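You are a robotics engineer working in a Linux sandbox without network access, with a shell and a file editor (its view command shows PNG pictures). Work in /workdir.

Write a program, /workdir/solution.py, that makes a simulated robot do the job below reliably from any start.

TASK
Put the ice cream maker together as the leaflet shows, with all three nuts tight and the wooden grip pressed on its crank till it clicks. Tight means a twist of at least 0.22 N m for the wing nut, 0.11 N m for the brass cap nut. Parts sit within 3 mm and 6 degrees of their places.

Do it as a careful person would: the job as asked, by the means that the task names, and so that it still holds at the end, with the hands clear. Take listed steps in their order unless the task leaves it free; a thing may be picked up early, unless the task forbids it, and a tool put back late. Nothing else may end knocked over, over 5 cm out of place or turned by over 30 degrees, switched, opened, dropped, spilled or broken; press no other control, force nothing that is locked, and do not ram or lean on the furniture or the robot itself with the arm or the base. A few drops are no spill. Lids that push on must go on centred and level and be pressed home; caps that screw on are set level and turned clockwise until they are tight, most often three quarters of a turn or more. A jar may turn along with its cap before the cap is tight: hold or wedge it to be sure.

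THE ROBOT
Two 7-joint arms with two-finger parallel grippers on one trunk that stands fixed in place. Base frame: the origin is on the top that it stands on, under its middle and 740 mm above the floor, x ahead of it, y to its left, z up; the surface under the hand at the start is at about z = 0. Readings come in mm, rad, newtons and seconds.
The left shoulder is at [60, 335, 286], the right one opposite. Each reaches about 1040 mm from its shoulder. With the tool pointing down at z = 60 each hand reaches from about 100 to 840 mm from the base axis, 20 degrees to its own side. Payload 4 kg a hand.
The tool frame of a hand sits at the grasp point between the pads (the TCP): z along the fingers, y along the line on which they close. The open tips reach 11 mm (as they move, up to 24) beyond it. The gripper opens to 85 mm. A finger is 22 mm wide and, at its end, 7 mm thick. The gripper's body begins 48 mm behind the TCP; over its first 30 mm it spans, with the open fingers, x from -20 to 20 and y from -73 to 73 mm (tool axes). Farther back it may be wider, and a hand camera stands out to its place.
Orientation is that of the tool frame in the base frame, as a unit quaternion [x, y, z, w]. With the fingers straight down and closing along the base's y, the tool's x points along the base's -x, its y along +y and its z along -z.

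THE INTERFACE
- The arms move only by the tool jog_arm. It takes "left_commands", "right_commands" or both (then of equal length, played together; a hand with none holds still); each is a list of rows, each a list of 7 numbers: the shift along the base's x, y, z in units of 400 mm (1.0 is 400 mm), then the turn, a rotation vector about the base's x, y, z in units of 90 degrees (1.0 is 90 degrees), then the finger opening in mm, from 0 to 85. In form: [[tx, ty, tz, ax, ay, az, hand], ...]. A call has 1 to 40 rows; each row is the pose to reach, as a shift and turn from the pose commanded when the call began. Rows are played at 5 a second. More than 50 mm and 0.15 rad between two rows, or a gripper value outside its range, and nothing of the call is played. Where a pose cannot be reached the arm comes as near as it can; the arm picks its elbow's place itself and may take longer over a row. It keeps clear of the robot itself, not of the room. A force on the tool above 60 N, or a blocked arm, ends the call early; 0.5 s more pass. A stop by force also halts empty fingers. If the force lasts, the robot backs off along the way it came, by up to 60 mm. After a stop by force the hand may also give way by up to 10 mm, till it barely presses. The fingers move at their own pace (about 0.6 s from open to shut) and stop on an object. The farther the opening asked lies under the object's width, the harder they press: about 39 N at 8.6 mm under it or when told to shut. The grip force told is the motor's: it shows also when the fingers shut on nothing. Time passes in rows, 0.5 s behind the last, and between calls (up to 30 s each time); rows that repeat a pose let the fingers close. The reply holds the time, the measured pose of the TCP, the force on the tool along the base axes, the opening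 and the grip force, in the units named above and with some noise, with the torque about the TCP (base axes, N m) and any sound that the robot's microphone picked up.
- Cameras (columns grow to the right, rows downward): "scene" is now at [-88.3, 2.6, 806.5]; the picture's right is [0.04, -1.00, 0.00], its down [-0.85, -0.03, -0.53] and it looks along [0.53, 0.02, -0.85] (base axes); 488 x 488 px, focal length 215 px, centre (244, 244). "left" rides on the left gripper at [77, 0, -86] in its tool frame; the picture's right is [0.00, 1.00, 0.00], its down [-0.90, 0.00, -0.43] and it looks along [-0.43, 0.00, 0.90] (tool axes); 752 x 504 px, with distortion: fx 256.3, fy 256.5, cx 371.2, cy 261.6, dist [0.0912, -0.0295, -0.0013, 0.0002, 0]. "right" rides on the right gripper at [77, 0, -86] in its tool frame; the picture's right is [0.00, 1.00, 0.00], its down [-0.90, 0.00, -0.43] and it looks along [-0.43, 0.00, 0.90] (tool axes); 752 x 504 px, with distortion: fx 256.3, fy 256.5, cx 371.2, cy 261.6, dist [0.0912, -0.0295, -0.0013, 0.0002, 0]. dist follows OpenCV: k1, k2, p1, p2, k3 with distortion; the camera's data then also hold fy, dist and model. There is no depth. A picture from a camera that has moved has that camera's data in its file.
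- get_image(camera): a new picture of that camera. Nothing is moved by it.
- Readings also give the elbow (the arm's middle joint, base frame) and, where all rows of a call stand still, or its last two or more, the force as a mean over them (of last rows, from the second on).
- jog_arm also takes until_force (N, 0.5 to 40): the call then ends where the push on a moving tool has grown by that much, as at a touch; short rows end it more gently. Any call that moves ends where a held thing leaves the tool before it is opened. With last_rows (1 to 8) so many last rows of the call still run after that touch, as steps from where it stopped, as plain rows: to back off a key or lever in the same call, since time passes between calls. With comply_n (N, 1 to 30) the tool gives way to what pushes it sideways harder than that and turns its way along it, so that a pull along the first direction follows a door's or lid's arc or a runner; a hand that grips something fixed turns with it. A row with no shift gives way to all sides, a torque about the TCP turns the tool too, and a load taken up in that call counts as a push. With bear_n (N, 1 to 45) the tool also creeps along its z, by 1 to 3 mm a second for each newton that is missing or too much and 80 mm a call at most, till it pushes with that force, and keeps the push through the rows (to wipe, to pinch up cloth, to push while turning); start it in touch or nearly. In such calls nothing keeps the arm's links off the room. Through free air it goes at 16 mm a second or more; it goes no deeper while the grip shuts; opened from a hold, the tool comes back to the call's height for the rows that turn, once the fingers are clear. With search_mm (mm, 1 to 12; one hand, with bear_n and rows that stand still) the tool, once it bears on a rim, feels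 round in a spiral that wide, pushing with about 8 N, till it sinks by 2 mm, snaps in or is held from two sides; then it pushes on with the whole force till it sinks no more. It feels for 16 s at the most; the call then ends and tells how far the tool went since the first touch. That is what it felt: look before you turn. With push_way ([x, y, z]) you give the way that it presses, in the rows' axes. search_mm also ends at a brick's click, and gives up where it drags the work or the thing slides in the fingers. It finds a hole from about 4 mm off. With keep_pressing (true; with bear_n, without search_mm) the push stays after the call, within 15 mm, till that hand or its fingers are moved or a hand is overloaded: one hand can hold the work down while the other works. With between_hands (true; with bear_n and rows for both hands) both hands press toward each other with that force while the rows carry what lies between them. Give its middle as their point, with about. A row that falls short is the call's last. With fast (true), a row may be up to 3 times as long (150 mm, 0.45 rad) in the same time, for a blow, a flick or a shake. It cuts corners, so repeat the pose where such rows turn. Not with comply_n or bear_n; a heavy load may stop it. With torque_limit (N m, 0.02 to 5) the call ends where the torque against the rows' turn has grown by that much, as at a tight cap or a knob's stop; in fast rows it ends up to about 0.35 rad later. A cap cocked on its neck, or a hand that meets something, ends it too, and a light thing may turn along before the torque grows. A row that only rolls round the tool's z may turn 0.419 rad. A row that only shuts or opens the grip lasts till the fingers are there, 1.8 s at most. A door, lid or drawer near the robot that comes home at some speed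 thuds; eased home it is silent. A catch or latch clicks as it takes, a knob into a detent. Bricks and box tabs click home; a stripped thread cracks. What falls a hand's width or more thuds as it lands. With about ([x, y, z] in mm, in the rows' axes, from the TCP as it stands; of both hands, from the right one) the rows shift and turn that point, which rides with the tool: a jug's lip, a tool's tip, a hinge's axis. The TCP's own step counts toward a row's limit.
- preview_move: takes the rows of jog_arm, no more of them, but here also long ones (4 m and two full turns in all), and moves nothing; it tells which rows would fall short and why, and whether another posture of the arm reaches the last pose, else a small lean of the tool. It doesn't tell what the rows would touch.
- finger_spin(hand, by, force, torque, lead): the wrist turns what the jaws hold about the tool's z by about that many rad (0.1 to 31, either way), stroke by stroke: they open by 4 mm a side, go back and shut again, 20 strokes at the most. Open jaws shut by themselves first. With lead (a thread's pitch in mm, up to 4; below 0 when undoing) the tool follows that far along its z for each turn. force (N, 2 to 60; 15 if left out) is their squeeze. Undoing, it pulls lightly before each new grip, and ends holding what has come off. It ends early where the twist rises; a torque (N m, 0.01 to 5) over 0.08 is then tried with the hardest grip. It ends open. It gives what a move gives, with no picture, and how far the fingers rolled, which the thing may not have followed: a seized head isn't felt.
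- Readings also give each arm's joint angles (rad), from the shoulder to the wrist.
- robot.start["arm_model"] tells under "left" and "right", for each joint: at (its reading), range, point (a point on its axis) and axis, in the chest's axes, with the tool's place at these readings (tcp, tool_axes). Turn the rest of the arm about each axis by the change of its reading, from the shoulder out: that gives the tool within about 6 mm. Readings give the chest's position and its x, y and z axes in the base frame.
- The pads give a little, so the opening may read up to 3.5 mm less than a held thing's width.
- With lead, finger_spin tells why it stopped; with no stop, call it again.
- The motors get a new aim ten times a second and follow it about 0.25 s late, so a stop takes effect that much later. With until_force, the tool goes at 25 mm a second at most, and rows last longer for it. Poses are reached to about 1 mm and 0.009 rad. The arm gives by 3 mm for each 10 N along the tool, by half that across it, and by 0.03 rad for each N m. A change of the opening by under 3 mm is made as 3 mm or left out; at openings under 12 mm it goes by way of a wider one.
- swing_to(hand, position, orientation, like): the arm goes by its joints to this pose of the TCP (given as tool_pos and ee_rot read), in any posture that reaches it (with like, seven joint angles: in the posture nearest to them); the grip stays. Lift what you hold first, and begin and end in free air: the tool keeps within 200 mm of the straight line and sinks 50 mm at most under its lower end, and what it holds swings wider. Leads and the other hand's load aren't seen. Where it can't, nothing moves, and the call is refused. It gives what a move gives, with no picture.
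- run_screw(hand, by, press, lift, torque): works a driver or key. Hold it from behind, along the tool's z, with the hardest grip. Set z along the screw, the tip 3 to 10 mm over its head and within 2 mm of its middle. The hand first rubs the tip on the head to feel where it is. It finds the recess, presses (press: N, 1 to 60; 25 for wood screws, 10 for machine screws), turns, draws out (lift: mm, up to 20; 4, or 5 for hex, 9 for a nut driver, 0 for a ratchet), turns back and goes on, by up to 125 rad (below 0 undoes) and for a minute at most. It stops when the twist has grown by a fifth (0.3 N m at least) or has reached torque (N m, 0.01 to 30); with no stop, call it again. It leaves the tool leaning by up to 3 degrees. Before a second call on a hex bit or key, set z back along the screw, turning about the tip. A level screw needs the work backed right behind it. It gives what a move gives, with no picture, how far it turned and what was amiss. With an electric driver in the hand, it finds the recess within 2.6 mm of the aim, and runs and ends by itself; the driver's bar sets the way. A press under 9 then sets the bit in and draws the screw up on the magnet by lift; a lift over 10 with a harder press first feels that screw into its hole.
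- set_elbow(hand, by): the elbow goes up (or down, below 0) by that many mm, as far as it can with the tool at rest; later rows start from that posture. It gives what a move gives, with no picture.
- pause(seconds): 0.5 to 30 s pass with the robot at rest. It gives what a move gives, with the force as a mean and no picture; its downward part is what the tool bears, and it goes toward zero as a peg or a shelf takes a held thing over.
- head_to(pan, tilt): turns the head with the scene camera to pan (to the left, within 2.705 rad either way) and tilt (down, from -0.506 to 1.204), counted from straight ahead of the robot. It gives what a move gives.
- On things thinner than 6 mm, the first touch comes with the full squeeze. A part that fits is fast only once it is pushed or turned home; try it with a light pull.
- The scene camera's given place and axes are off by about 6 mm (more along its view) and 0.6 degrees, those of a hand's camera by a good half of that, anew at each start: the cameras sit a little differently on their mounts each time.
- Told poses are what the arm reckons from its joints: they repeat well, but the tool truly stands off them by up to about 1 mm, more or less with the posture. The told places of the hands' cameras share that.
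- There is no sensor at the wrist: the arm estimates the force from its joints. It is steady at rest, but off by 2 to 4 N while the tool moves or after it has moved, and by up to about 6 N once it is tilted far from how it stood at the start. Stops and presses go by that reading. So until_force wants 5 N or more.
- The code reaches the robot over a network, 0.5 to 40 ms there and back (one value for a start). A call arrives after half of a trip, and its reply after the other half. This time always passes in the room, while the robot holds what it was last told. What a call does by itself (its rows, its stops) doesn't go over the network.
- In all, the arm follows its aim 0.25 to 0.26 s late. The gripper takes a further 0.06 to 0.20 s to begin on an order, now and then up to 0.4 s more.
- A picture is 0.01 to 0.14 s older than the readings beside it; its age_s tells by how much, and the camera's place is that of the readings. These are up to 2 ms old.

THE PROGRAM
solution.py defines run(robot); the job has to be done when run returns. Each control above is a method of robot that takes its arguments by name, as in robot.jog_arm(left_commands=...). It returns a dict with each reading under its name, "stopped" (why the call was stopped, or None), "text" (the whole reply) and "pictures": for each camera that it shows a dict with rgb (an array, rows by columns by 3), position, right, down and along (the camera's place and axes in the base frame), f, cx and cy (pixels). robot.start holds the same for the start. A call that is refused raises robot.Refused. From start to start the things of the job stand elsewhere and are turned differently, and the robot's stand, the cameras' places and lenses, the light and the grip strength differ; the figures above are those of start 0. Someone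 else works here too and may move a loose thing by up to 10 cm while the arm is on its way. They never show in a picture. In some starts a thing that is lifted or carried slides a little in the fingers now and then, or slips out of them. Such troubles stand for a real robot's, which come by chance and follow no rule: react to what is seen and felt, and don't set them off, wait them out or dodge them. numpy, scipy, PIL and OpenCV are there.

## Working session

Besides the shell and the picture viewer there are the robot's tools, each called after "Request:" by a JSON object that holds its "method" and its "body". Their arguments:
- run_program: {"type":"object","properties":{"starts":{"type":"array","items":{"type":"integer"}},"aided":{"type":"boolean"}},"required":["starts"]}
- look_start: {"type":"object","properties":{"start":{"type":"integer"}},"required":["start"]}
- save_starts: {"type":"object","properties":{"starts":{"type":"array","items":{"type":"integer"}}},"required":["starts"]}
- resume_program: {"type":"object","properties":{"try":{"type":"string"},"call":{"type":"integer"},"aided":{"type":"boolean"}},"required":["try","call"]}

Start 0 reads:
time: 0.0
left_tool_pos: [432.7, 155.5, 363.4]
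left_ee_rot: [0.0, 1.0, 0.0, 0.0]
left_wrist_force: [0.0, 0.0, 0.0]
left_moment: [0.0, 0.0, 0.0]
left_width: 85.2
left_grasp_force: 0.1
left_joint angles: [0.093, 0.269, -0.468, 1.393, 0.12, 1.508, 2.588]
left_elbow: [169.0, 326.0, 692.0]
right_tool_pos: [481.5, -252.8, 306.1]
right_ee_rot: [0.001, 1.0, 0.0, -0.001]
right_wrist_force: [0.0, 0.0, 0.0]
right_moment: [0.0, 0.0, 0.0]
right_width: 85.2
right_grasp_force: 0.0
right_joint angles: [-0.41, 0.426, -0.885, 1.485, 0.33, 1.388, 2.648]
right_elbow: [212.0, -404.0, 671.0]
chest position: [-0.0, 0.1, 285.8]
chest axes: [[1.0, -0.0002, 0.0], [0.0002, 1.0, 0.0], [0.0, 0.0, 1.0]]
head pan, tilt: [0.037, 1.018]
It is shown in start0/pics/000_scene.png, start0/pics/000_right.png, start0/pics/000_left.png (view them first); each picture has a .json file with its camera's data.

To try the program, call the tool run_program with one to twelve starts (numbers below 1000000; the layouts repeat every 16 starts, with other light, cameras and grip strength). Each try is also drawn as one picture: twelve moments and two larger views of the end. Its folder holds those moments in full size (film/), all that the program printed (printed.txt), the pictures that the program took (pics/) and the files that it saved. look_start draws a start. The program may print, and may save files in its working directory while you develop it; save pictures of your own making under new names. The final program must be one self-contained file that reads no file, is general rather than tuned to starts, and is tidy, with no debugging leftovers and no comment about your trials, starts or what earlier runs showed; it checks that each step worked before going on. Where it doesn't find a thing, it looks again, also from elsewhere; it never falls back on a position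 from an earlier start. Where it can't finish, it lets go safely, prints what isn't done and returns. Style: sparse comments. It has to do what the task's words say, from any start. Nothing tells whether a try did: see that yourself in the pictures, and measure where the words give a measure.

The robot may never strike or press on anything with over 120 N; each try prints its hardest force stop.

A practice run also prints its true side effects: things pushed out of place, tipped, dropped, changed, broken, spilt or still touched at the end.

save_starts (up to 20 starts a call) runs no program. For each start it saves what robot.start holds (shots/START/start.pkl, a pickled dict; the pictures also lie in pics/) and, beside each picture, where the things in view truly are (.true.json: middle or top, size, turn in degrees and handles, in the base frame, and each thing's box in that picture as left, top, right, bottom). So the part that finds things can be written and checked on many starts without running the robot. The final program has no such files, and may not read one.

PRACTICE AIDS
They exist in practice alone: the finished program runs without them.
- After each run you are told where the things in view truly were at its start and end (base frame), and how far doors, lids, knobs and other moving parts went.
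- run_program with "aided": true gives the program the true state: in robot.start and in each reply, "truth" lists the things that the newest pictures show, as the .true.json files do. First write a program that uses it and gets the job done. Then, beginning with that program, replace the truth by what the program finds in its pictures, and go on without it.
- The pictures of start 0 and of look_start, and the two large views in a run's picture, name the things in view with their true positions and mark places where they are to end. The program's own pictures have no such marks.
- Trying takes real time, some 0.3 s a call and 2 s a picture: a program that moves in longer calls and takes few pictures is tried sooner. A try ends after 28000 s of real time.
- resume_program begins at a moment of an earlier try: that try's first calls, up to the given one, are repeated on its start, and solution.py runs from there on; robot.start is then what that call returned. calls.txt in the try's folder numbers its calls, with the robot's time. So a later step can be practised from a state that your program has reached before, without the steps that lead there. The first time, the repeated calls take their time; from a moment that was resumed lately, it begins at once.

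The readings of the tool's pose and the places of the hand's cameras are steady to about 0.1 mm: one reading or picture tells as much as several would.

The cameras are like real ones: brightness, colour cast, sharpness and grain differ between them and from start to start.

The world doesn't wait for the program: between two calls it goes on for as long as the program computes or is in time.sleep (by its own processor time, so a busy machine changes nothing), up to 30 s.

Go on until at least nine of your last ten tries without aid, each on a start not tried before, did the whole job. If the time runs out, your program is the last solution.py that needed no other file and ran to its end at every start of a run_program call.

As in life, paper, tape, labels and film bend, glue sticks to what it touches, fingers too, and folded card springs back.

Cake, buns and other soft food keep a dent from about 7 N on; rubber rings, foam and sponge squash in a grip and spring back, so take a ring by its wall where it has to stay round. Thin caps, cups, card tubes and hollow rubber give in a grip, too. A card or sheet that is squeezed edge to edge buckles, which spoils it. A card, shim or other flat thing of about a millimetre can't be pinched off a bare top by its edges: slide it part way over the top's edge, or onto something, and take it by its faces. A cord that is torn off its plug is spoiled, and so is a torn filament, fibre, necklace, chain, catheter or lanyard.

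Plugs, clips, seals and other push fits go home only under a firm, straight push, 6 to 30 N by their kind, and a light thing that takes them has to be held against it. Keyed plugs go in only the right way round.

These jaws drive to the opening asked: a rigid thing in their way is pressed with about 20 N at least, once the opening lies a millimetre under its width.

```bash
cd /workdir; ls -laR . | head -60; cat start0/pics/*.json; nproc; free -g; python3 -c "import cv2, scipy, numpy; print(cv2.__version__, scipy.__version__, numpy.__version__)"
```

```text
.:
total 16
drwxr-xr-x  4 agent agent 4096 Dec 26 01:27 .
drwxr-xr-x 22 root  root  4096 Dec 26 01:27 ..
drwxr-xr-x  2 agent agent 4096 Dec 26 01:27 pics
drwxr-xr-x  3 agent agent 4096 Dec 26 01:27 start0

./pics:
total 8
drwxr-xr-x 2 agent agent 4096 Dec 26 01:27 .
drwxr-xr-x 4 agent agent 4096 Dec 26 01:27 ..

./start0:
total 12
drwxr-xr-x 3 agent agent 4096 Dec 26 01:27 .
drwxr-xr-x 4 agent agent 4096 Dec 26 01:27 ..
drwxr-xr-x 2 agent agent 4096 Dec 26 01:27 pics

./start0/pics:
total 1556
drwxr-xr-x 2 agent agent   4096 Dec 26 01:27 .
drwxr-xr-x 3 agent agent   4096 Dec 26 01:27 ..
-rw-r--r-- 1 agent agent    271 Jan  1  1970 000_left.json
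-rw-r--r-- 1 agent agent 572621 Jan  1  1970 000_left.png
-rw-r--r-- 1 agent agent    273 Jan  1  1970 000_right.json
-rw-r--r-- 1 agent agent 516339 Jan  1  1970 000_right.png
-rw-r--r-- 1 agent agent    191 Jan  1  1970 000_scene.json
-rw-r--r-- 1 agent agent 477659 Jan  1  1970 000_scene.png
{"position": [356.0, 155.4, 449.9], "right": [0.0004, 1.0, 0.0017], "down": [0.9031, -0.0011, 0.4295], "along": [0.4295, 0.0013, -0.9031], "f": 256.3, "cx": 371.2, "cy": 261.6, "fy": 256.5, "dist": [0.0912, -0.0295, -0.0013, 0.0002, 0], "model": "radial", "age_s": 0.023}{"position": [404.6, -251.9, 393.3], "right": [0.0015, 1.0, 0.0006], "down": [0.9037, -0.0016, 0.4282], "along": [0.4282, -0.0002, -0.9037], "f": 256.3, "cx": 371.2, "cy": 261.6, "fy": 256.5, "dist": [0.0912, -0.0295, -0.0013, 0.0002, 0], "model": "radial", "age_s": 0.042}{"position": [-88.3, 2.6, 806.5], "right": [0.036, -0.9994, 0.0], "down": [-0.8499, -0.0307, -0.5261], "along": [0.5257, 0.019, -0.8504], "f": 214.8, "cx": 244.0, "cy": 244.0, "age_s": 0.034}2
               total        used        free      shared  buff/cache   available
Mem:               3           0           3           0           0           3
Swap:              0           0           0
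4.12.0 1.16.1 2.3.5
```

View /workdir/start0/pics/000_scene.png

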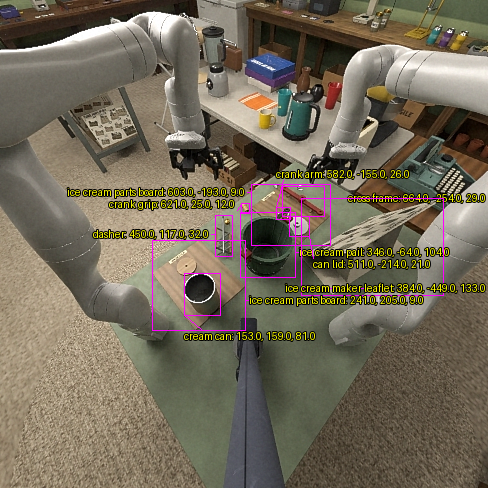

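View /workdir/start0/pics/000_right.png

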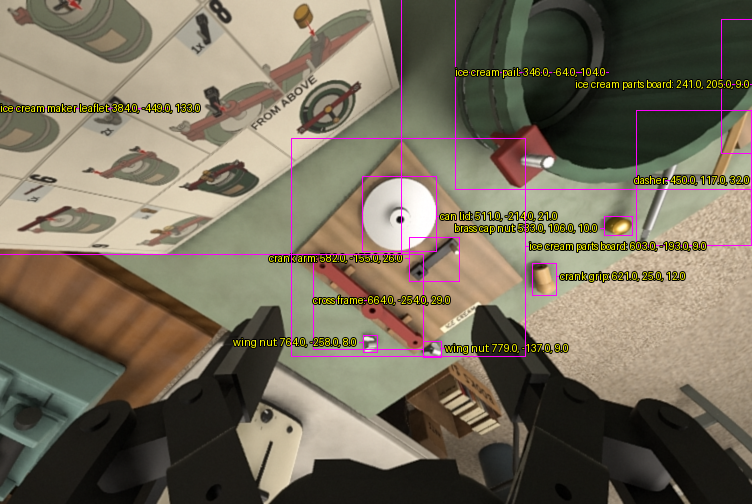

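View /workdir/start0/pics/000_left.png

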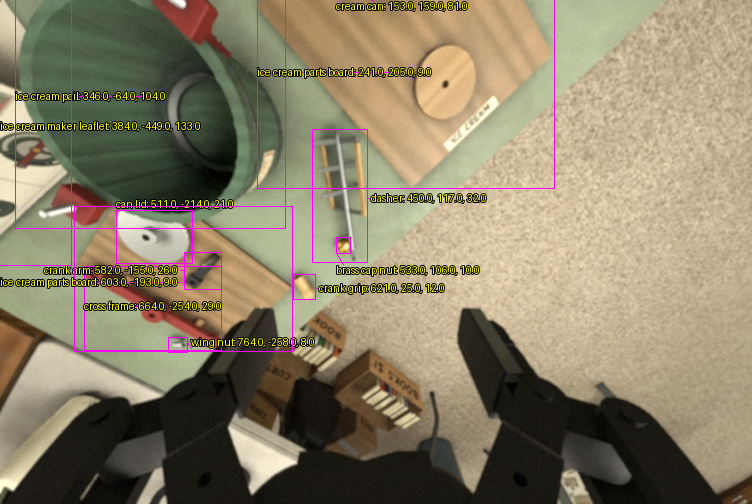

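Request:
{"method": "save_starts", "body": {"starts": [0,1,2,3,4,5,6,7,8,9,10,11,12,13,14,15]}}

```text
shots/0: start.pkl, pics/000_scene.true.json, pics/000_right.true.json, pics/000_left.true.json
shots/1: start.pkl, pics/000_scene.true.json, pics/000_right.true.json, pics/000_left.true.json
shots/2: start.pkl, pics/000_scene.true.json, pics/000_right.true.json, pics/000_left.true.json
shots/3: start.pkl, pics/000_scene.true.json, pics/000_right.true.json, pics/000_left.true.json
shots/4: start.pkl, pics/000_scene.true.json, pics/000_right.true.json, pics/000_left.true.json
shots/5: start.pkl, pics/000_scene.true.json, pics/000_right.true.json, pics/000_left.true.json
shots/6: start.pkl, pics/000_scene.true.json, pics/000_right.true.json, pics/000_left.true.json
shots/7: start.pkl, pics/000_scene.true.json, pics/000_right.true.json, pics/000_left.true.json
shots/8: start.pkl, pics/000_scene.true.json, pics/000_right.true.json, pics/000_left.true.json
shots/9: start.pkl, pics/000_scene.true.json, pics/000_right.true.json, pics/000_left.true.json
shots/10: start.pkl, pics/000_scene.true.json, pics/000_right.true.json, pics/000_left.true.json
shots/11: start.pkl, pics/000_scene.true.json, pics/000_right.true.json, pics/000_left.true.json
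shots/12: start.pkl, pics/000_scene.true.json, pics/000_right.true.json, pics/000_left.true.json
shots/13: start.pkl, pics/000_scene.true.json, pics/000_right.true.json, pics/000_left.true.json
shots/14: start.pkl, pics/000_scene.true.json, pics/000_right.true.json, pics/000_left.true.json
shots/15: start.pkl, pics/000_scene.true.json, pics/000_right.true.json, pics/000_left.true.json
```

```bash
cd /workdir; ls shots/0 shots/0/pics; cat shots/0/pics/000_scene.true.json; echo; cat shots/0/pics/000_right.true.json; python3 -c "
import pickle
s=pickle.load(open('shots/0/start.pkl','rb'))
for k,v in s.items():
    if k=='pictures':
        for c,p in v.items(): print(c,{a:(b if a!='rgb' else b.shape) for a,b in p.items()})
    else: print(k,v)
"
```

```text
shots/0:
pics
start.pkl

shots/0/pics:
000_left.json
000_left.png
000_left.true.json
000_right.json
000_right.png
000_right.true.json
000_scene.json
000_scene.png
000_scene.true.json
{"time_s": 0.0, "things": [{"name": "ice cream pail", "centre": [346.0, -64.0, 104.0], "size": [248.0, 200.0, 207.0], "yaw": 135.0, "tilt": 0, "foot_top_z": [0.0, 207.0], "box": [240, 212, 295, 277]}, {"name": "cream can", "centre": [153.0, 159.0, 81.0], "size": [100.0, 100.0, 145.0], "yaw": 58.0, "tilt": 0, "foot_top_z": [8.0, 153.0], "box": [184, 273, 220, 315]}, {"name": "dasher", "centre": [450.0, 117.0, 32.0], "size": [86.0, 88.0, 207.0], "yaw": 95.0, "tilt": 90, "foot_top_z": [-29.0, 94.0], "box": [215, 215, 232, 256]}, {"name": "can lid", "centre": [511.0, -214.0, 21.0], "size": [106.0, 106.0, 26.0], "yaw": 135.0, "tilt": 0, "foot_top_z": [8.0, 34.0], "box": [289, 216, 309, 236]}, {"name": "cross frame", "centre": [664.0, -254.0, 29.0], "size": [248.0, 33.0, 22.0], "yaw": -135.0, "tilt": 0, "foot_top_z": [18.0, 41.0], "box": [282, 186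, 324, 216]}, {"name": "crank arm", "centre": [582.0, -155.0, 26.0], "size": [86.0, 22.0, 36.0], "yaw": 135.0, "tilt": 0, "foot_top_z": [8.0, 44.0], "box": [276, 207, 290, 219]}, {"name": "wing nut", "centre": [779.0, -137.0, 9.0], "size": [39.0, 17.0, 24.0], "yaw": -24.0, "tilt": 90, "foot_top_z": [-2.0, 19.0]}, {"name": "wing nut", "centre": [764.0, -258.0, 8.0], "size": [39.0, 17.0, 24.0], "yaw": 5.0, "tilt": 90, "foot_top_z": [0.0, 17.0]}, {"name": "brass cap nut", "centre": [533.0, 106.0, 10.0], "size": [24.0, 24.0, 20.0], "yaw": -73.0, "tilt": 0, "foot_top_z": [0.0, 20.0]}, {"name": "crank grip", "centre": [621.0, 25.0, 12.0], "size": [26.0, 26.0, 49.0], "yaw": 113.0, "tilt": 86, "foot_top_z": [-8.0, 32.0], "box": [241, 203, 249, 213]}, {"name": "ice cream maker leaflet", "centre": [384.0, -449.0, 133.0], "size": [420.0, 193.0, 265.0], "yaw": 122.0, "tilt": 0, "foot_top_z": [0.0, 265.0], "box": [301, 198, 443, 295]}, {"name": "ice cream parts board", "centre": [603.0, -193.0, 9.0], "size": [240.0, 300.0, 18.0], "yaw": 135.0, "tilt": 0, "foot_top_z": [0.0, 18.0], "box": [251, 184, 330, 245]}, {"name": "ice cream parts board", "centre": [241.0, 205.0, 9.0], "size": [240.0, 300.0, 19.0], "yaw": 134.0, "tilt": 0, "foot_top_z": [0.0, 19.0], "box": [152, 240, 245, 330]}]}
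{"time_s": 0.0, "things": [{"name": "ice cream pail", "centre": [346.0, -64.0, 104.0], "size": [248.0, 200.0, 207.0], "yaw": 135.0, "tilt": 0, "foot_top_z": [0.0, 207.0], "box": [455, -41, 803, 189]}, {"name": "cream can", "centre": [153.0, 159.0, 81.0], "size": [100.0, 100.0, 145.0], "yaw": 58.0, "tilt": 0, "foot_top_z": [8.0, 153.0]}, {"name": "dasher", "centre": [450.0, 117.0, 32.0], "size": [86.0, 88.0, 207.0], "yaw": 95.0, "tilt": 90, "foot_top_z": [-29.0, 94.0], "box": [636, 110, 751, 245]}, {"name": "can lid", "centre": [511.0, -214.0, 21.0], "size": [106.0, 106.0, 26.0], "yaw": 135.0, "tilt": 0, "foot_top_z": [8.0, 34.0], "box": [362, 176, 436, 251]}, {"name": "cross frame", "centre": [664.0, -254.0, 29.0], "size": [248.0, 33.0, 22.0], "yaw": -135.0, "tilt": 0, "foot_top_z": [18.0, 41.0], "box": [313, 254, 423, 349]}, {"name": "crank arm", "centre": [582.0, -155.0, 26.0], "size": [86.0, 22.0, 36.0], "yaw": 135.0, "tilt": 0, "foot_top_z": [8.0, 44.0], "box": [409, 237, 459, 281]}, {"name": "wing nut", "centre": [779.0, -137.0, 9.0], "size": [39.0, 17.0, 24.0], "yaw": -24.0, "tilt": 90, "foot_top_z": [-2.0, 19.0], "box": [423, 341, 441, 357]}, {"name": "wing nut", "centre": [764.0, -258.0, 8.0], "size": [39.0, 17.0, 24.0], "yaw": 5.0, "tilt": 90, "foot_top_z": [0.0, 17.0], "box": [363, 335, 377, 352]}, {"name": "brass cap nut", "centre": [533.0, 106.0, 10.0], "size": [24.0, 24.0, 20.0], "yaw": -73.0, "tilt": 0, "foot_top_z": [0.0, 20.0], "box": [604, 216, 632, 235]}, {"name": "crank grip", "centre": [621.0, 25.0, 12.0], "size": [26.0, 26.0, 49.0], "yaw": 113.0, "tilt": 86, "foot_top_z": [-8.0, 32.0], "box": [532, 263, 556, 295]}, {"name": "ice cream maker leaflet", "centre": [384.0, -449.0, 133.0], "size": [420.0, 193.0, 265.0], "yaw": 122.0, "tilt": 0, "foot_top_z":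 [0.0, 265.0], "box": [-62, -40, 401, 254]}, {"name": "ice cream parts board", "centre": [603.0, -193.0, 9.0], "size": [240.0, 300.0, 18.0], "yaw": 135.0, "tilt": 0, "foot_top_z": [0.0, 18.0], "box": [291, 138, 525, 356]}, {"name": "ice cream parts board", "centre": [241.0, 205.0, 9.0], "size": [240.0, 300.0, 19.0], "yaw": 134.0, "tilt": 0, "foot_top_z": [0.0, 19.0], "box": [721, 19, 801, 153]}]}stopped None
text time: 0.0
left_tool_pos: [432.7, 155.5, 363.4]
left_ee_rot: [0.0, 1.0, 0.0, 0.0]
left_wrist_force: [0.0, 0.0, 0.0]
left_moment: [0.0, 0.0, 0.0]
left_width: 85.2
left_grasp_force: 0.1
left_joint angles: [0.093, 0.269, -0.468, 1.393, 0.12, 1.508, 2.588]
left_elbow: [169.0, 326.0, 692.0]
right_tool_pos: [481.5, -252.8, 306.1]
right_ee_rot: [0.001, 1.0, 0.0, -0.001]
right_wrist_force: [0.0, 0.0, 0.0]
right_moment: [0.0, 0.0, 0.0]
right_width: 85.2
right_grasp_force: 0.0
right_joint angles: [-0.41, 0.426, -0.885, 1.485, 0.33, 1.388, 2.648]
right_elbow: [212.0, -404.0, 671.0]
chest position: [-0.0, 0.1, 285.8]
chest axes: [[1.0, -0.0002, 0.0], [0.0002, 1.0, 0.0], [0.0, 0.0, 1.0]]
head pan, tilt: [0.037, 1.018]
time 0.0
left_tool_pos [432.7, 155.5, 363.4]
left_ee_rot [0.0, 1.0, 0.0, 0.0]
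left_wrist_force [0.0, 0.0, 0.0]
left_moment [0.0, 0.0, 0.0]
left_width 85.2
left_grasp_force 0.1
left_joint angles [0.093, 0.269, -0.468, 1.393, 0.12, 1.508, 2.588]
left_elbow [169.0, 326.0, 692.0]
right_tool_pos [481.5, -252.8, 306.1]
right_ee_rot [0.001, 1.0, 0.0, -0.001]
right_wrist_force [0.0, 0.0, 0.0]
right_moment [0.0, 0.0, 0.0]
right_width 85.2
right_grasp_force 0.0
right_joint angles [-0.41, 0.426, -0.885, 1.485, 0.33, 1.388, 2.648]
right_elbow [212.0, -404.0, 671.0]
chest position [-0.0, 0.1, 285.8]
chest axes [[1.0, -0.0002, 0.0], [0.0002, 1.0, 0.0], [0.0, 0.0, 1.0]]
head pan, tilt [0.037, 1.018]
scene {'position': array([-88.3,   2.6, 806.5]), 'right': array([ 0.036 , -0.9994,  0.    ]), 'down': array([-0.8499, -0.0307, -0.5261]), 'along': array([ 0.5257,  0.019 , -0.8504]), 'f': 214.8, 'cx': 244.0, 'cy': 244.0, 'age_s': 0.034, 'rgb': (488, 488, 3)}
right {'position': array([ 404.6, -251.9,  393.3]), 'right': array([1.5e-03, 1.0e+00, 6.0e-04]), 'down': array([ 0.9037, -0.0016,  0.4282]), 'along': array([ 4.282e-01, -2.000e-04, -9.037e-01]), 'f': 256.3, 'cx': 371.2, 'cy': 261.6, 'fy': 256.5, 'dist': array([ 0.0912, -0.0295, -0.0013,  0.0002,  0.    ]), 'model': 'radial', 'age_s': 0.042, 'rgb': (504, 752, 3)}
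left {'position': array([356. , 155.4, 449.9]), 'right': array([4.0e-04, 1.0e+00, 1.7e-03]), 'down': array([ 0.9031, -0.0011,  0.4295]), 'along': array([ 0.4295,  0.0013, -0.9031]), 'f': 256.3, 'cx': 371.2, 'cy': 261.6, 'fy': 256.5, 'dist': array([ 0.0912, -0.0295, -0.0013,  0.0002,  0.    ]), 'model': 'radial', 'age_s': 0.023, 'rgb': (504, 752, 3)}
arm_model {'left': {'at': [0.09285, 0.26913, -0.46705, 1.3933, 0.12095, 1.50744, 2.58867], 'range': [[-3.05433, 3.05433], [-2.19911, 2.19911], [-3.05433, 3.05433], [0.03491, 2.53073], [-3.05433, 3.05433], [-2.04204, 2.04204], [-3.05433, 3.05433]], 'point': [[60.0, 330.0, -128.3], [60.5, 335.4, 0.0], [116.8, 336.5, 202.8], [169.2, 325.9, 406.4], [343.0, 211.3, 393.9], [432.8, 155.6, 387.2], [432.8, 155.6, 219.8]], 'axis': [[0.0, 0.0, -1.0], [0.0927, 0.9957, 0.0], [0.2648, -0.0247, 0.964], [0.5149, 0.8488, -0.1197], [0.8493, -0.5241, -0.0635], [0.5252, 0.851, 0.0007], [0.0002, 0.0007, -1.0]], 'slides': [False, False, False, False, False, False, False], 'tcp': [432.8, 155.7, 77.7], 'tool_axes': [[-1.0, 0.0, -0.0002], [0.0, 1.0, 0.0007], [0.0002, 0.0007, -1.0]]}, 'right': {'at': [-0.40945, 0.42516, -0.88541, 1.48562, 0.33057, 1.38806, 2.64801], 'range': [[-3.05433, 3.05433], [-2.19911, 2.19911], [-3.05433, 3.05433], [0.03491, 2.53073], [-3.05433, 3.05433], [-2.04204, 2.04204], [-3.05433, 3.05433]], 'point': [[60.0, -330.0, -128.3], [57.9, -334.9, 0.0], [134.9, -375.3, 191.7], [212.0, -404.4, 385.4], [390.1, -302.0, 349.3], [481.8, -252.6, 330.0], [481.5, -252.5, 162.5]], 'axis': [[0.0, 0.0, 1.0], [0.3981, 0.9173, 0.0], [-0.3784, 0.1642, -0.911], [-0.3949, 0.8614, 0.3194], [-0.8663, -0.4649, 0.1827], [-0.4728, 0.8812, 0.0003], [0.001, 0.0002, 1.0]], 'slides': [False, False, False, False, False, False, False], 'tcp': [481.4, -252.5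, 20.5], 'tool_axes': [[-1.0, 0.0011, 0.001], [0.0011, 1.0, -0.0002], [-0.001, -0.0002, -1.0]]}}
```

```bash
cd /workdir; python3 -c "
import json,glob
for s in range(16):
    T={}
    print('---',s)
    seen=[]
    for c in ['scene','left','right']:
        for t in json.load(open(f'shots/{s}/pics/000_{c}.true.json'))['things']:
            k=(t['name'],tuple(t['centre']))
            if k in seen: continue
            seen.append(k)
            print('  %-26s'%t['name'],t['centre'],t['size'],t['yaw'],t['tilt'],t['foot_top_z'], {a:b for a,b in t.items() if a not in ('name','centre','size','yaw','tilt','foot_top_z','box')} or '')
"; python3 -c "
import cv2,numpy as np
ims=[cv2.imread(f'/workdir/shots/{s}/pics/000_scene.png') for s in range(16)]
ims=[cv2.resize(i[120:380,100:420],None,fx=1.5,fy=1.5,interpolation=cv2.INTER_CUBIC) for i in ims]
cv2.imwrite('/tmp/m.png',np.vstack([np.hstack(ims[r*4:r*4+4]) for r in range(4)]))
"
```

```text
--- 0
  ice cream pail             [346.0, -64.0, 104.0] [248.0, 200.0, 207.0] 135.0 0 [0.0, 207.0] 
  cream can                  [153.0, 159.0, 81.0] [100.0, 100.0, 145.0] 58.0 0 [8.0, 153.0] 
  dasher                     [450.0, 117.0, 32.0] [86.0, 88.0, 207.0] 95.0 90 [-29.0, 94.0] 
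  can lid                    [511.0, -214.0, 21.0] [106.0, 106.0, 26.0] 135.0 0 [8.0, 34.0] 
  cross frame                [664.0, -254.0, 29.0] [248.0, 33.0, 22.0] -135.0 0 [18.0, 41.0] 
  crank arm                  [582.0, -155.0, 26.0] [86.0, 22.0, 36.0] 135.0 0 [8.0, 44.0] 
  wing nut                   [779.0, -137.0, 9.0] [39.0, 17.0, 24.0] -24.0 90 [-2.0, 19.0] 
  wing nut                   [764.0, -258.0, 8.0] [39.0, 17.0, 24.0] 5.0 90 [0.0, 17.0] 
  brass cap nut              [533.0, 106.0, 10.0] [24.0, 24.0, 20.0] -73.0 0 [0.0, 20.0] 
  crank grip                 [621.0, 25.0, 12.0] [26.0, 26.0, 49.0] 113.0 86 [-8.0, 32.0] 
  ice cream maker leaflet    [384.0, -449.0, 133.0] [420.0, 193.0, 265.0] 122.0 0 [0.0, 265.0] 
  ice cream parts board      [603.0, -193.0, 9.0] [240.0, 300.0, 18.0] 135.0 0 [0.0, 18.0] 
  ice cream parts board      [241.0, 205.0, 9.0] [240.0, 300.0, 19.0] 134.0 0 [0.0, 19.0] 
--- 1
  ice cream pail             [346.0, -134.0, 104.0] [248.0, 200.0, 207.0] 135.0 0 [0.0, 207.0] 
  cream can                  [173.0, 32.0, 81.0] [100.0, 100.0, 145.0] 9.0 0 [8.0, 153.0] 
  dasher                     [325.0, -3.0, 32.0] [86.0, 88.0, 207.0] -79.0 90 [-29.0, 94.0] 
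  can lid                    [518.0, -282.0, 21.0] [106.0, 106.0, 26.0] 36.0 0 [8.0, 34.0] 
  cross frame                [687.0, -298.0, 29.0] [248.0, 33.0, 22.0] -135.0 0 [18.0, 41.0] 
  crank arm                  [626.0, -250.0, 26.0] [86.0, 22.0, 36.0] 131.0 0 [8.0, 44.0] 
  wing nut                   [787.0, -281.0, 8.0] [39.0, 17.0, 24.0] -107.0 90 [0.0, 17.0] 
  wing nut                   [741.0, -185.0, 16.0] [39.0, 17.0, 24.0] -128.0 90 [8.0, 25.0] 
  brass cap nut              [626.0, -94.0, 18.0] [24.0, 24.0, 20.0] -150.0 0 [8.0, 28.0] 
  crank grip                 [677.0, -52.0, 16.0] [26.0, 26.0, 49.0] 21.0 74 [-3.0, 35.0] 
  ice cream maker leaflet    [399.0, -529.0, 133.0] [420.0, 193.0, 265.0] 136.0 0 [0.0, 265.0] 
  ice cream parts board      [626.0, -237.0, 9.0] [240.0, 300.0, 18.0] 135.0 0 [0.0, 18.0] 
--- 2
  ice cream pail             [382.0, -28.0, 104.0] [248.0, 200.0, 207.0] 135.0 0 [0.0, 207.0] 
  cream can                  [200.0, 101.0, 78.0] [100.0, 100.0, 145.0] 19.0 8 [-3.0, 159.0] 
  dasher                     [128.0, 388.0, 32.0] [86.0, 88.0, 207.0] 62.0 94 [-36.0, 100.0] 
  can lid                    [564.0, -183.0, 21.0] [106.0, 106.0, 26.0] 11.0 0 [8.0, 34.0] 
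  cross frame                [722.0, -192.0, 29.0] [248.0, 33.0, 22.0] -135.0 0 [18.0, 41.0] 
  crank arm                  [640.0, -93.0, 26.0] [86.0, 22.0, 36.0] 135.0 0 [8.0, 44.0] 
  wing nut                   [552.0, 216.0, 8.0] [39.0, 17.0, 24.0] 42.0 90 [0.0, 17.0] 
  wing nut                   [709.0, 59.0, 8.0] [39.0, 17.0, 24.0] 160.0 90 [0.0, 17.0] 
  brass cap nut              [540.0, 153.0, 10.0] [24.0, 24.0, 20.0] 81.0 0 [0.0, 20.0] 
  crank grip                 [575.0, 9.0, 12.0] [26.0, 26.0, 49.0] -3.0 84 [-3.0, 27.0] 
  ice cream parts board      [294.0, 251.0, 9.0] [240.0, 300.0, 19.0] 135.0 0 [0.0, 19.0] 
  ice cream maker leaflet    [448.0, -393.0, 133.0] [420.0, 193.0, 265.0] 138.0 0 [0.0, 265.0] 
  ice cream parts board      [661.0, -131.0, 9.0] [240.0, 300.0, 18.0] 135.0 0 [0.0, 18.0] 
--- 3
  ice cream pail             [276.0, -134.0, 104.0] [248.0, 200.0, 207.0] 135.0 0 [0.0, 207.0] 
  cream can                  [142.0, 73.0, 81.0] [100.0, 100.0, 145.0] -91.0 0 [8.0, 153.0] 
  dasher                     [280.0, 122.0, 40.0] [86.0, 88.0, 207.0] -99.0 90 [-21.0, 102.0] 
  can lid                    [472.0, -272.0, 21.0] [106.0, 106.0, 26.0] 162.0 0 [8.0, 34.0] 
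  cross frame                [630.0, -328.0, 23.0] [248.0, 33.0, 22.0] 63.0 6 [0.0, 46.0] 
  crank arm                  [534.0, -199.0, 26.0] [86.0, 22.0, 36.0] 135.0 0 [8.0, 44.0] 
  wing nut                   [635.0, -95.0, 9.0] [39.0, 17.0, 24.0] -50.0 85 [0.0, 19.0] 
  wing nut                   [542.0, -58.0, 9.0] [39.0, 17.0, 24.0] -152.0 125 [-5.0, 22.0] 
  brass cap nut              [466.0, 6.0, 10.0] [24.0, 24.0, 20.0] 160.0 0 [0.0, 20.0] 
  crank grip                 [456.0, -106.0, 12.0] [26.0, 26.0, 49.0] -162.0 84 [-3.0, 27.0] 
  ice cream parts board      [555.0, -237.0, 9.0] [240.0, 300.0, 18.0] 135.0 0 [0.0, 18.0] 
  ice cream maker leaflet    [345.0, -507.0, 133.0] [420.0, 193.0, 265.0] 137.0 0 [0.0, 265.0] 
--- 4
  ice cream pail             [265.0, -101.0, 104.0] [248.0, 200.0, 207.0] -135.0 0 [0.0, 207.0] 
  cream can                  [104.0, 156.0, 81.0] [100.0, 100.0, 145.0] 143.0 0 [8.0, 153.0] 
  dasher                     [74.0, 75.0, 36.0] [86.0, 88.0, 207.0] -109.0 95 [-33.0, 106.0] 
  can lid                    [482.0, -261.0, 21.0] [106.0, 106.0, 26.0] 93.0 0 [8.0, 34.0] 
  cross frame                [676.0, -249.0, 29.0] [248.0, 33.0, 22.0] -134.0 0 [18.0, 41.0] 
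  crank arm                  [574.0, -166.0, 26.0] [86.0, 22.0, 36.0] 131.0 0 [8.0, 44.0] 
  wing nut                   [495.0, 147.0, 8.0] [39.0, 17.0, 24.0] -106.0 90 [0.0, 17.0] 
  wing nut                   [539.0, 37.0, 8.0] [39.0, 17.0, 24.0] 132.0 90 [0.0, 17.0] 
  brass cap nut              [562.0, -73.0, 18.0] [24.0, 24.0, 20.0] 166.0 0 [8.0, 28.0] 
  crank grip                 [488.0, -43.0, 12.0] [26.0, 26.0, 49.0] -89.0 84 [-3.0, 27.0] 
  ice cream maker leaflet    [376.0, -483.0, 133.0] [420.0, 193.0, 265.0] 135.0 0 [0.0, 265.0] 
  ice cream parts board      [592.0, -205.0, 9.0] [240.0, 300.0, 18.0] 131.0 0 [0.0, 18.0] 
  ice cream parts board      [209.0, 180.0, 9.0] [240.0, 300.0, 19.0] 135.0 0 [0.0, 19.0] 
--- 5
  ice cream pail             [393.0, -19.0, 104.0] [248.0, 200.0, 207.0] 132.0 0 [0.0, 207.0] 
  cream can                  [266.0, 172.0, 81.0] [100.0, 100.0, 145.0] -97.0 0 [8.0, 153.0] 
  dasher                     [129.0, 398.0, 32.0] [86.0, 88.0, 207.0] -127.0 94 [-36.0, 101.0] 
  can lid                    [569.0, -152.0, 21.0] [106.0, 106.0, 26.0] 135.0 0 [8.0, 34.0] 
  cross frame                [775.0, -180.0, 27.0] [248.0, 33.0, 22.0] -116.0 8 [0.0, 54.0] 
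  crank arm                  [640.0, -93.0, 26.0] [86.0, 22.0, 36.0] 135.0 0 [8.0, 44.0] 
  wing nut                   [480.0, 208.0, 8.0] [39.0, 17.0, 24.0] -100.0 90 [0.0, 17.0] 
  wing nut                   [606.0, 109.0, 8.0] [39.0, 17.0, 24.0] 94.0 90 [0.0, 17.0] 
  brass cap nut              [504.0, 163.0, 10.0] [24.0, 24.0, 20.0] 131.0 0 [0.0, 20.0] 
  crank grip                 [796.0, -16.0, 12.0] [26.0, 26.0, 49.0] -65.0 84 [-3.0, 27.0] 
  ice cream parts board      [291.0, 259.0, 9.0] [240.0, 300.0, 19.0] 136.0 0 [0.0, 19.0] 
  ice cream maker leaflet    [437.0, -397.0, 133.0] [420.0, 193.0, 265.0] 129.0 0 [0.0, 265.0] 
--- 6
  ice cream pail             [382.0, -28.0, 104.0] [248.0, 200.0, 207.0] 135.0 0 [0.0, 207.0] 
  cream can                  [233.0, 154.0, 81.0] [100.0, 100.0, 145.0] -92.0 0 [8.0, 153.0] 
  dasher                     [424.0, 121.0, 32.0] [86.0, 88.0, 207.0] 120.0 90 [-29.0, 94.0] 
  can lid                    [569.0, -152.0, 21.0] [106.0, 106.0, 26.0] 135.0 0 [8.0, 34.0] 
  cross frame                [722.0, -192.0, 29.0] [248.0, 33.0, 22.0] -135.0 0 [18.0, 41.0] 
  crank arm                  [640.0, -93.0, 26.0] [86.0, 22.0, 36.0] 135.0 0 [8.0, 44.0] 
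  wing nut                   [814.0, -173.0, 8.0] [39.0, 17.0, 24.0] 46.0 90 [0.0, 17.0] 
  wing nut                   [679.0, 74.0, 8.0] [39.0, 17.0, 24.0] -155.0 90 [0.0, 17.0] 
  brass cap nut              [748.0, -317.0, 10.0] [24.0, 24.0, 20.0] 19.0 0 [0.0, 20.0] 
  crank grip                 [616.0, 95.0, 12.0] [26.0, 26.0, 49.0] 26.0 86 [-5.0, 29.0] 
  ice cream maker leaflet    [453.0, -393.0, 133.0] [420.0, 193.0, 265.0] 134.0 0 [0.0, 265.0] 
  ice cream parts board      [292.0, 257.0, 9.0] [240.0, 300.0, 19.0] 133.0 0 [0.0, 19.0] 
--- 7
  ice cream pail             [346.0, -64.0, 104.0] [248.0, 200.0, 207.0] 135.0 0 [0.0, 207.0] 
  cream can                  [206.0, 90.0, 81.0] [100.0, 100.0, 145.0] -174.0 0 [8.0, 153.0] 
  dasher                     [398.0, 63.0, 97.0] [86.0, 88.0, 207.0] -52.0 29 [-23.0, 217.0] 
  can lid                    [548.0, -219.0, 21.0] [106.0, 106.0, 26.0] 148.0 0 [8.0, 34.0] 
  cross frame                [710.0, -226.0, 29.0] [248.0, 33.0, 22.0] -136.0 0 [18.0, 41.0] 
  crank arm                  [651.0, -124.0, 26.0] [86.0, 22.0, 36.0] -104.0 0 [8.0, 44.0] 
  wing nut                   [604.0, 80.0, 8.0] [39.0, 17.0, 24.0] 80.0 90 [0.0, 17.0] 
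  wing nut                   [512.0, 95.0, 8.0] [39.0, 17.0, 24.0] 4.0 90 [0.0, 17.0] 
  brass cap nut              [717.0, -142.0, 18.0] [24.0, 24.0, 20.0] 120.0 0 [8.0, 28.0] 
  crank grip                 [594.0, 20.0, 12.0] [26.0, 26.0, 49.0] -132.0 84 [-3.0, 27.0] 
  ice cream maker leaflet    [394.0, -451.0, 133.0] [420.0, 193.0, 265.0] 143.0 0 [0.0, 265.0] 
  ice cream parts board      [244.0, 216.0, 9.0] [240.0, 300.0, 19.0] 135.0 0 [0.0, 19.0] 
--- 8
  ice cream pail             [382.0, -28.0, 104.0] [248.0, 200.0, 207.0] 135.0 0 [0.0, 207.0] 
  cream can                  [187.0, 102.0, 79.0] [100.0, 100.0, 145.0] 83.0 10 [-4.0, 163.0] 
  dasher                     [481.0, 123.0, 31.0] [86.0, 88.0, 207.0] 82.0 103 [-51.0, 114.0] 
  can lid                    [539.0, -182.0, 21.0] [106.0, 106.0, 26.0] -113.0 0 [8.0, 34.0] 
  cross frame                [761.0, -163.0, 29.0] [248.0, 33.0, 22.0] -120.0 0 [18.0, 41.0] 
  crank arm                  [640.0, -93.0, 26.0] [86.0, 22.0, 36.0] 135.0 0 [8.0, 44.0] 
  wing nut                   [425.0, 129.0, 8.0] [39.0, 17.0, 24.0] 155.0 90 [0.0, 17.0] 
  wing nut                   [636.0, 117.0, 8.0] [39.0, 17.0, 24.0] -45.0 90 [0.0, 17.0] 
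  brass cap nut              [531.0, 148.0, 10.0] [24.0, 24.0, 20.0] 3.0 0 [0.0, 20.0] 
  crank grip                 [568.0, -17.0, 12.0] [26.0, 26.0, 49.0] 150.0 86 [-5.0, 29.0] 
  ice cream parts board      [275.0, 245.0, 9.0] [240.0, 300.0, 19.0] 133.0 0 [0.0, 19.0] 
  ice cream maker leaflet    [438.0, -416.0, 133.0] [420.0, 193.0, 265.0] 144.0 0 [0.0, 265.0] 
--- 9
  ice cream pail             [382.0, -28.0, 104.0] [248.0, 200.0, 207.0] 135.0 0 [0.0, 207.0] 
  cream can                  [187.0, 113.0, 79.0] [100.0, 100.0, 145.0] 126.0 10 [-2.0, 161.0] 
  dasher                     [158.0, 283.0, 36.0] [86.0, 88.0, 207.0] 122.0 99 [-41.0, 113.0] 
  can lid                    [536.0, -192.0, 21.0] [106.0, 106.0, 26.0] -132.0 0 [8.0, 34.0] 
  cross frame                [722.0, -192.0, 29.0] [248.0, 33.0, 22.0] -135.0 0 [18.0, 41.0] 
  crank arm                  [655.0, -82.0, 26.0] [86.0, 22.0, 36.0] -159.0 0 [8.0, 44.0] 
  wing nut                   [577.0, 111.0, 8.0] [39.0, 17.0, 24.0] 28.0 90 [0.0, 17.0] 
  wing nut                   [794.0, -211.0, 8.0] [39.0, 17.0, 24.0] -102.0 90 [0.0, 17.0] 
  brass cap nut              [559.0, 56.0, 10.0] [24.0, 24.0, 20.0] -126.0 0 [0.0, 20.0] 
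  crank grip                 [798.0, -49.0, 17.0] [26.0, 26.0, 49.0] 30.0 71 [-3.0, 37.0] 
  ice cream maker leaflet    [437.0, -412.0, 133.0] [420.0, 193.0, 265.0] 140.0 0 [0.0, 265.0] 
  ice cream parts board      [279.0, 251.0, 9.0] [240.0, 300.0, 19.0] 135.0 0 [0.0, 19.0] 
--- 10
  ice cream pail             [311.0, -170.0, 104.0] [248.0, 200.0, 207.0] 135.0 0 [0.0, 207.0] 
  cream can                  [135.0, -48.0, 78.0] [100.0, 100.0, 145.0] 133.0 8 [-1.0, 157.0] 
  dasher                     [330.0, 24.0, 32.0] [86.0, 88.0, 207.0] 75.0 90 [-29.0, 94.0] 
  can lid                    [498.0, -294.0, 21.0] [106.0, 106.0, 26.0] 135.0 0 [8.0, 34.0] 
  cross frame                [674.0, -339.0, 29.0] [248.0, 33.0, 22.0] 44.0 0 [18.0, 41.0] 
  crank arm                  [569.0, -234.0, 26.0] [86.0, 22.0, 36.0] 135.0 0 [8.0, 44.0] 
  wing nut                   [721.0, -374.0, 8.0] [39.0, 17.0, 24.0] 110.0 90 [0.0, 17.0] 
  wing nut                   [655.0, -130.0, 16.0] [39.0, 17.0, 24.0] 25.0 90 [8.0, 25.0] 
  brass cap nut              [534.0, -43.0, 10.0] [24.0, 24.0, 20.0] -162.0 0 [0.0, 20.0] 
  crank grip                 [717.0, -167.0, 16.0] [26.0, 26.0, 49.0] 45.0 99 [-1.0, 33.0] 
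  ice cream maker leaflet    [370.0, -550.0, 133.0] [420.0, 193.0, 265.0] 139.0 0 [0.0, 265.0] 
  ice cream parts board      [590.0, -272.0, 9.0] [240.0, 300.0, 18.0] 135.0 0 [0.0, 18.0] 
--- 11
  ice cream pail             [315.0, -159.0, 104.0] [248.0, 200.0, 207.0] 135.0 0 [0.0, 207.0] 
  cream can                  [393.0, 62.0, 77.0] [100.0, 100.0, 145.0] 68.0 5 [-2.0, 155.0] 
  dasher                     [210.0, 176.0, 40.0] [86.0, 88.0, 207.0] -64.0 90 [-21.0, 102.0] 
  can lid                    [458.0, -335.0, 21.0] [106.0, 106.0, 26.0] -60.0 0 [8.0, 34.0] 
  cross frame                [654.0, -376.0, 23.0] [248.0, 33.0, 22.0] -121.0 8 [-1.0, 46.0] 
  crank arm                  [560.0, -258.0, 26.0] [86.0, 22.0, 36.0] -20.0 0 [8.0, 44.0] 
  wing nut                   [484.0, 28.0, 8.0] [39.0, 17.0, 24.0] -150.0 90 [0.0, 17.0] 
  wing nut                   [527.0, -147.0, 9.0] [39.0, 17.0, 24.0] -95.0 125 [-5.0, 22.0] 
  brass cap nut              [686.0, -137.0, 10.0] [24.0, 24.0, 20.0] -29.0 0 [0.0, 20.0] 
  crank grip                 [523.0, -55.0, 12.0] [26.0, 26.0, 49.0] 47.0 84 [-3.0, 27.0] 
--- 12
  ice cream pail             [364.0, -68.0, 104.0] [248.0, 200.0, 207.0] -138.0 0 [0.0, 207.0] 
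  cream can                  [169.0, 82.0, 81.0] [100.0, 100.0, 145.0] 141.0 0 [8.0, 153.0] 
  dasher                     [381.0, 71.0, 32.0] [86.0, 88.0, 207.0] -105.0 97 [-41.0, 105.0] 
  can lid                    [461.0, -243.0, 21.0] [106.0, 106.0, 26.0] 138.0 0 [8.0, 34.0] 
  cross frame                [651.0, -262.0, 29.0] [248.0, 33.0, 22.0] -135.0 0 [18.0, 41.0] 
  crank arm                  [569.0, -163.0, 26.0] [86.0, 22.0, 36.0] 135.0 0 [8.0, 44.0] 
  wing nut                   [467.0, 109.0, 8.0] [39.0, 17.0, 24.0] 171.0 90 [0.0, 17.0] 
  wing nut                   [548.0, -287.0, 16.0] [39.0, 17.0, 24.0] 4.0 90 [8.0, 25.0] 
  brass cap nut              [608.0, -82.0, 18.0] [24.0, 24.0, 20.0] -180.0 0 [8.0, 28.0] 
  crank grip                 [676.0, -382.0, 12.0] [26.0, 26.0, 49.0] 117.0 84 [-3.0, 27.0] 
  ice cream parts board      [217.0, 185.0, 9.0] [240.0, 300.0, 19.0] 138.0 0 [0.0, 19.0] 
  ice cream maker leaflet    [388.0, -464.0, 133.0] [420.0, 193.0, 265.0] 133.0 0 [0.0, 265.0] 
--- 13
  ice cream pail             [382.0, -99.0, 104.0] [248.0, 200.0, 207.0] 135.0 0 [0.0, 207.0] 
  cream can                  [247.0, 57.0, 81.0] [100.0, 100.0, 145.0] -149.0 0 [8.0, 153.0] 
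  dasher                     [241.0, 417.0, 32.0] [86.0, 88.0, 207.0] -19.0 96 [-40.0, 104.0] 
  can lid                    [576.0, -215.0, 21.0] [106.0, 106.0, 26.0] 132.0 0 [8.0, 34.0] 
  cross frame                [727.0, -262.0, 29.0] [248.0, 33.0, 22.0] -138.0 0 [18.0, 41.0] 
  crank arm                  [669.0, -142.0, 26.0] [86.0, 22.0, 36.0] 51.0 0 [8.0, 44.0] 
  wing nut                   [542.0, 95.0, 8.0] [39.0, 17.0, 24.0] -128.0 90 [0.0, 17.0] 
  wing nut                   [623.0, -61.0, 9.0] [39.0, 17.0, 24.0] -127.0 129 [-5.0, 23.0] 
  brass cap nut              [428.0, 62.0, 10.0] [24.0, 24.0, 20.0] -120.0 0 [0.0, 20.0] 
  crank grip                 [642.0, -3.0, 12.0] [26.0, 26.0, 49.0] -80.0 84 [-3.0, 27.0] 
  ice cream parts board      [279.0, 180.0, 9.0] [240.0, 300.0, 19.0] 135.0 0 [0.0, 19.0] 
  ice cream maker leaflet    [401.0, -454.0, 133.0] [420.0, 193.0, 265.0] 127.0 0 [0.0, 265.0] 
--- 14
  ice cream pail             [382.0, -28.0, 104.0] [248.0, 200.0, 207.0] 135.0 0 [0.0, 207.0] 
  cream can                  [214.0, 141.0, 81.0] [100.0, 100.0, 145.0] -173.0 0 [8.0, 153.0] 
  dasher                     [318.0, 262.0, 45.0] [86.0, 88.0, 207.0] 20.0 90 [-16.0, 106.0] 
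  can lid                    [569.0, -152.0, 21.0] [106.0, 106.0, 26.0] 135.0 0 [8.0, 34.0] 
  cross frame                [722.0, -192.0, 29.0] [248.0, 33.0, 22.0] -135.0 0 [18.0, 41.0] 
  crank arm                  [665.0, -181.0, 26.0] [86.0, 22.0, 36.0] -137.0 0 [8.0, 44.0] 
  wing nut                   [480.0, 180.0, 8.0] [39.0, 17.0, 24.0] -122.0 90 [0.0, 17.0] 
  wing nut                   [751.0, -248.0, 8.0] [39.0, 17.0, 24.0] 166.0 90 [0.0, 17.0] 
  brass cap nut              [681.0, -375.0, 10.0] [24.0, 24.0, 20.0] 141.0 0 [0.0, 20.0] 
  crank grip                 [528.0, 146.0, 12.0] [26.0, 26.0, 49.0] -172.0 84 [-3.0, 27.0] 
  ice cream maker leaflet    [467.0, -396.0, 133.0] [420.0, 193.0, 265.0] 135.0 0 [0.0, 265.0] 
  ice cream parts board      [279.0, 251.0, 9.0] [240.0, 300.0, 19.0] 135.0 0 [0.0, 19.0] 
--- 15
  ice cream pail             [382.0, -99.0, 104.0] [248.0, 200.0, 207.0] 135.0 0 [0.0, 207.0] 
  cream can                  [157.0, 2.0, 77.0] [100.0, 100.0, 145.0] 65.0 6 [-2.0, 156.0] 
  dasher                     [435.0, 27.0, 32.0] [86.0, 88.0, 207.0] 36.0 90 [-29.0, 94.0] 
  can lid                    [585.0, -245.0, 21.0] [106.0, 106.0, 26.0] 137.0 0 [8.0, 34.0] 
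  cross frame                [787.0, -259.0, 29.0] [248.0, 33.0, 22.0] 34.0 0 [18.0, 41.0] 
  crank arm                  [695.0, -158.0, 26.0] [86.0, 22.0, 36.0] -154.0 0 [8.0, 44.0] 
  wing nut                   [551.0, 68.0, 8.0] [39.0, 17.0, 24.0] 145.0 90 [0.0, 17.0] 
  wing nut                   [637.0, -314.0, 16.0] [39.0, 17.0, 24.0] -141.0 90 [8.0, 25.0] 
  brass cap nut              [472.0, 67.0, 10.0] [24.0, 24.0, 20.0] -126.0 0 [0.0, 20.0] 
  crank grip                 [558.0, -17.0, 12.0] [26.0, 26.0, 49.0] 143.0 84 [-3.0, 27.0] 
  ice cream parts board      [259.0, 158.0, 9.0] [240.0, 300.0, 19.0] 137.0 0 [0.0, 19.0] 
  ice cream maker leaflet    [432.0, -479.0, 133.0] [420.0, 193.0, 265.0] 140.0 0 [0.0, 265.0] 
  ice cream parts board      [677.0, -220.0, 9.0] [240.0, 300.0, 18.0] 137.0 0 [0.0, 18.0] 
```

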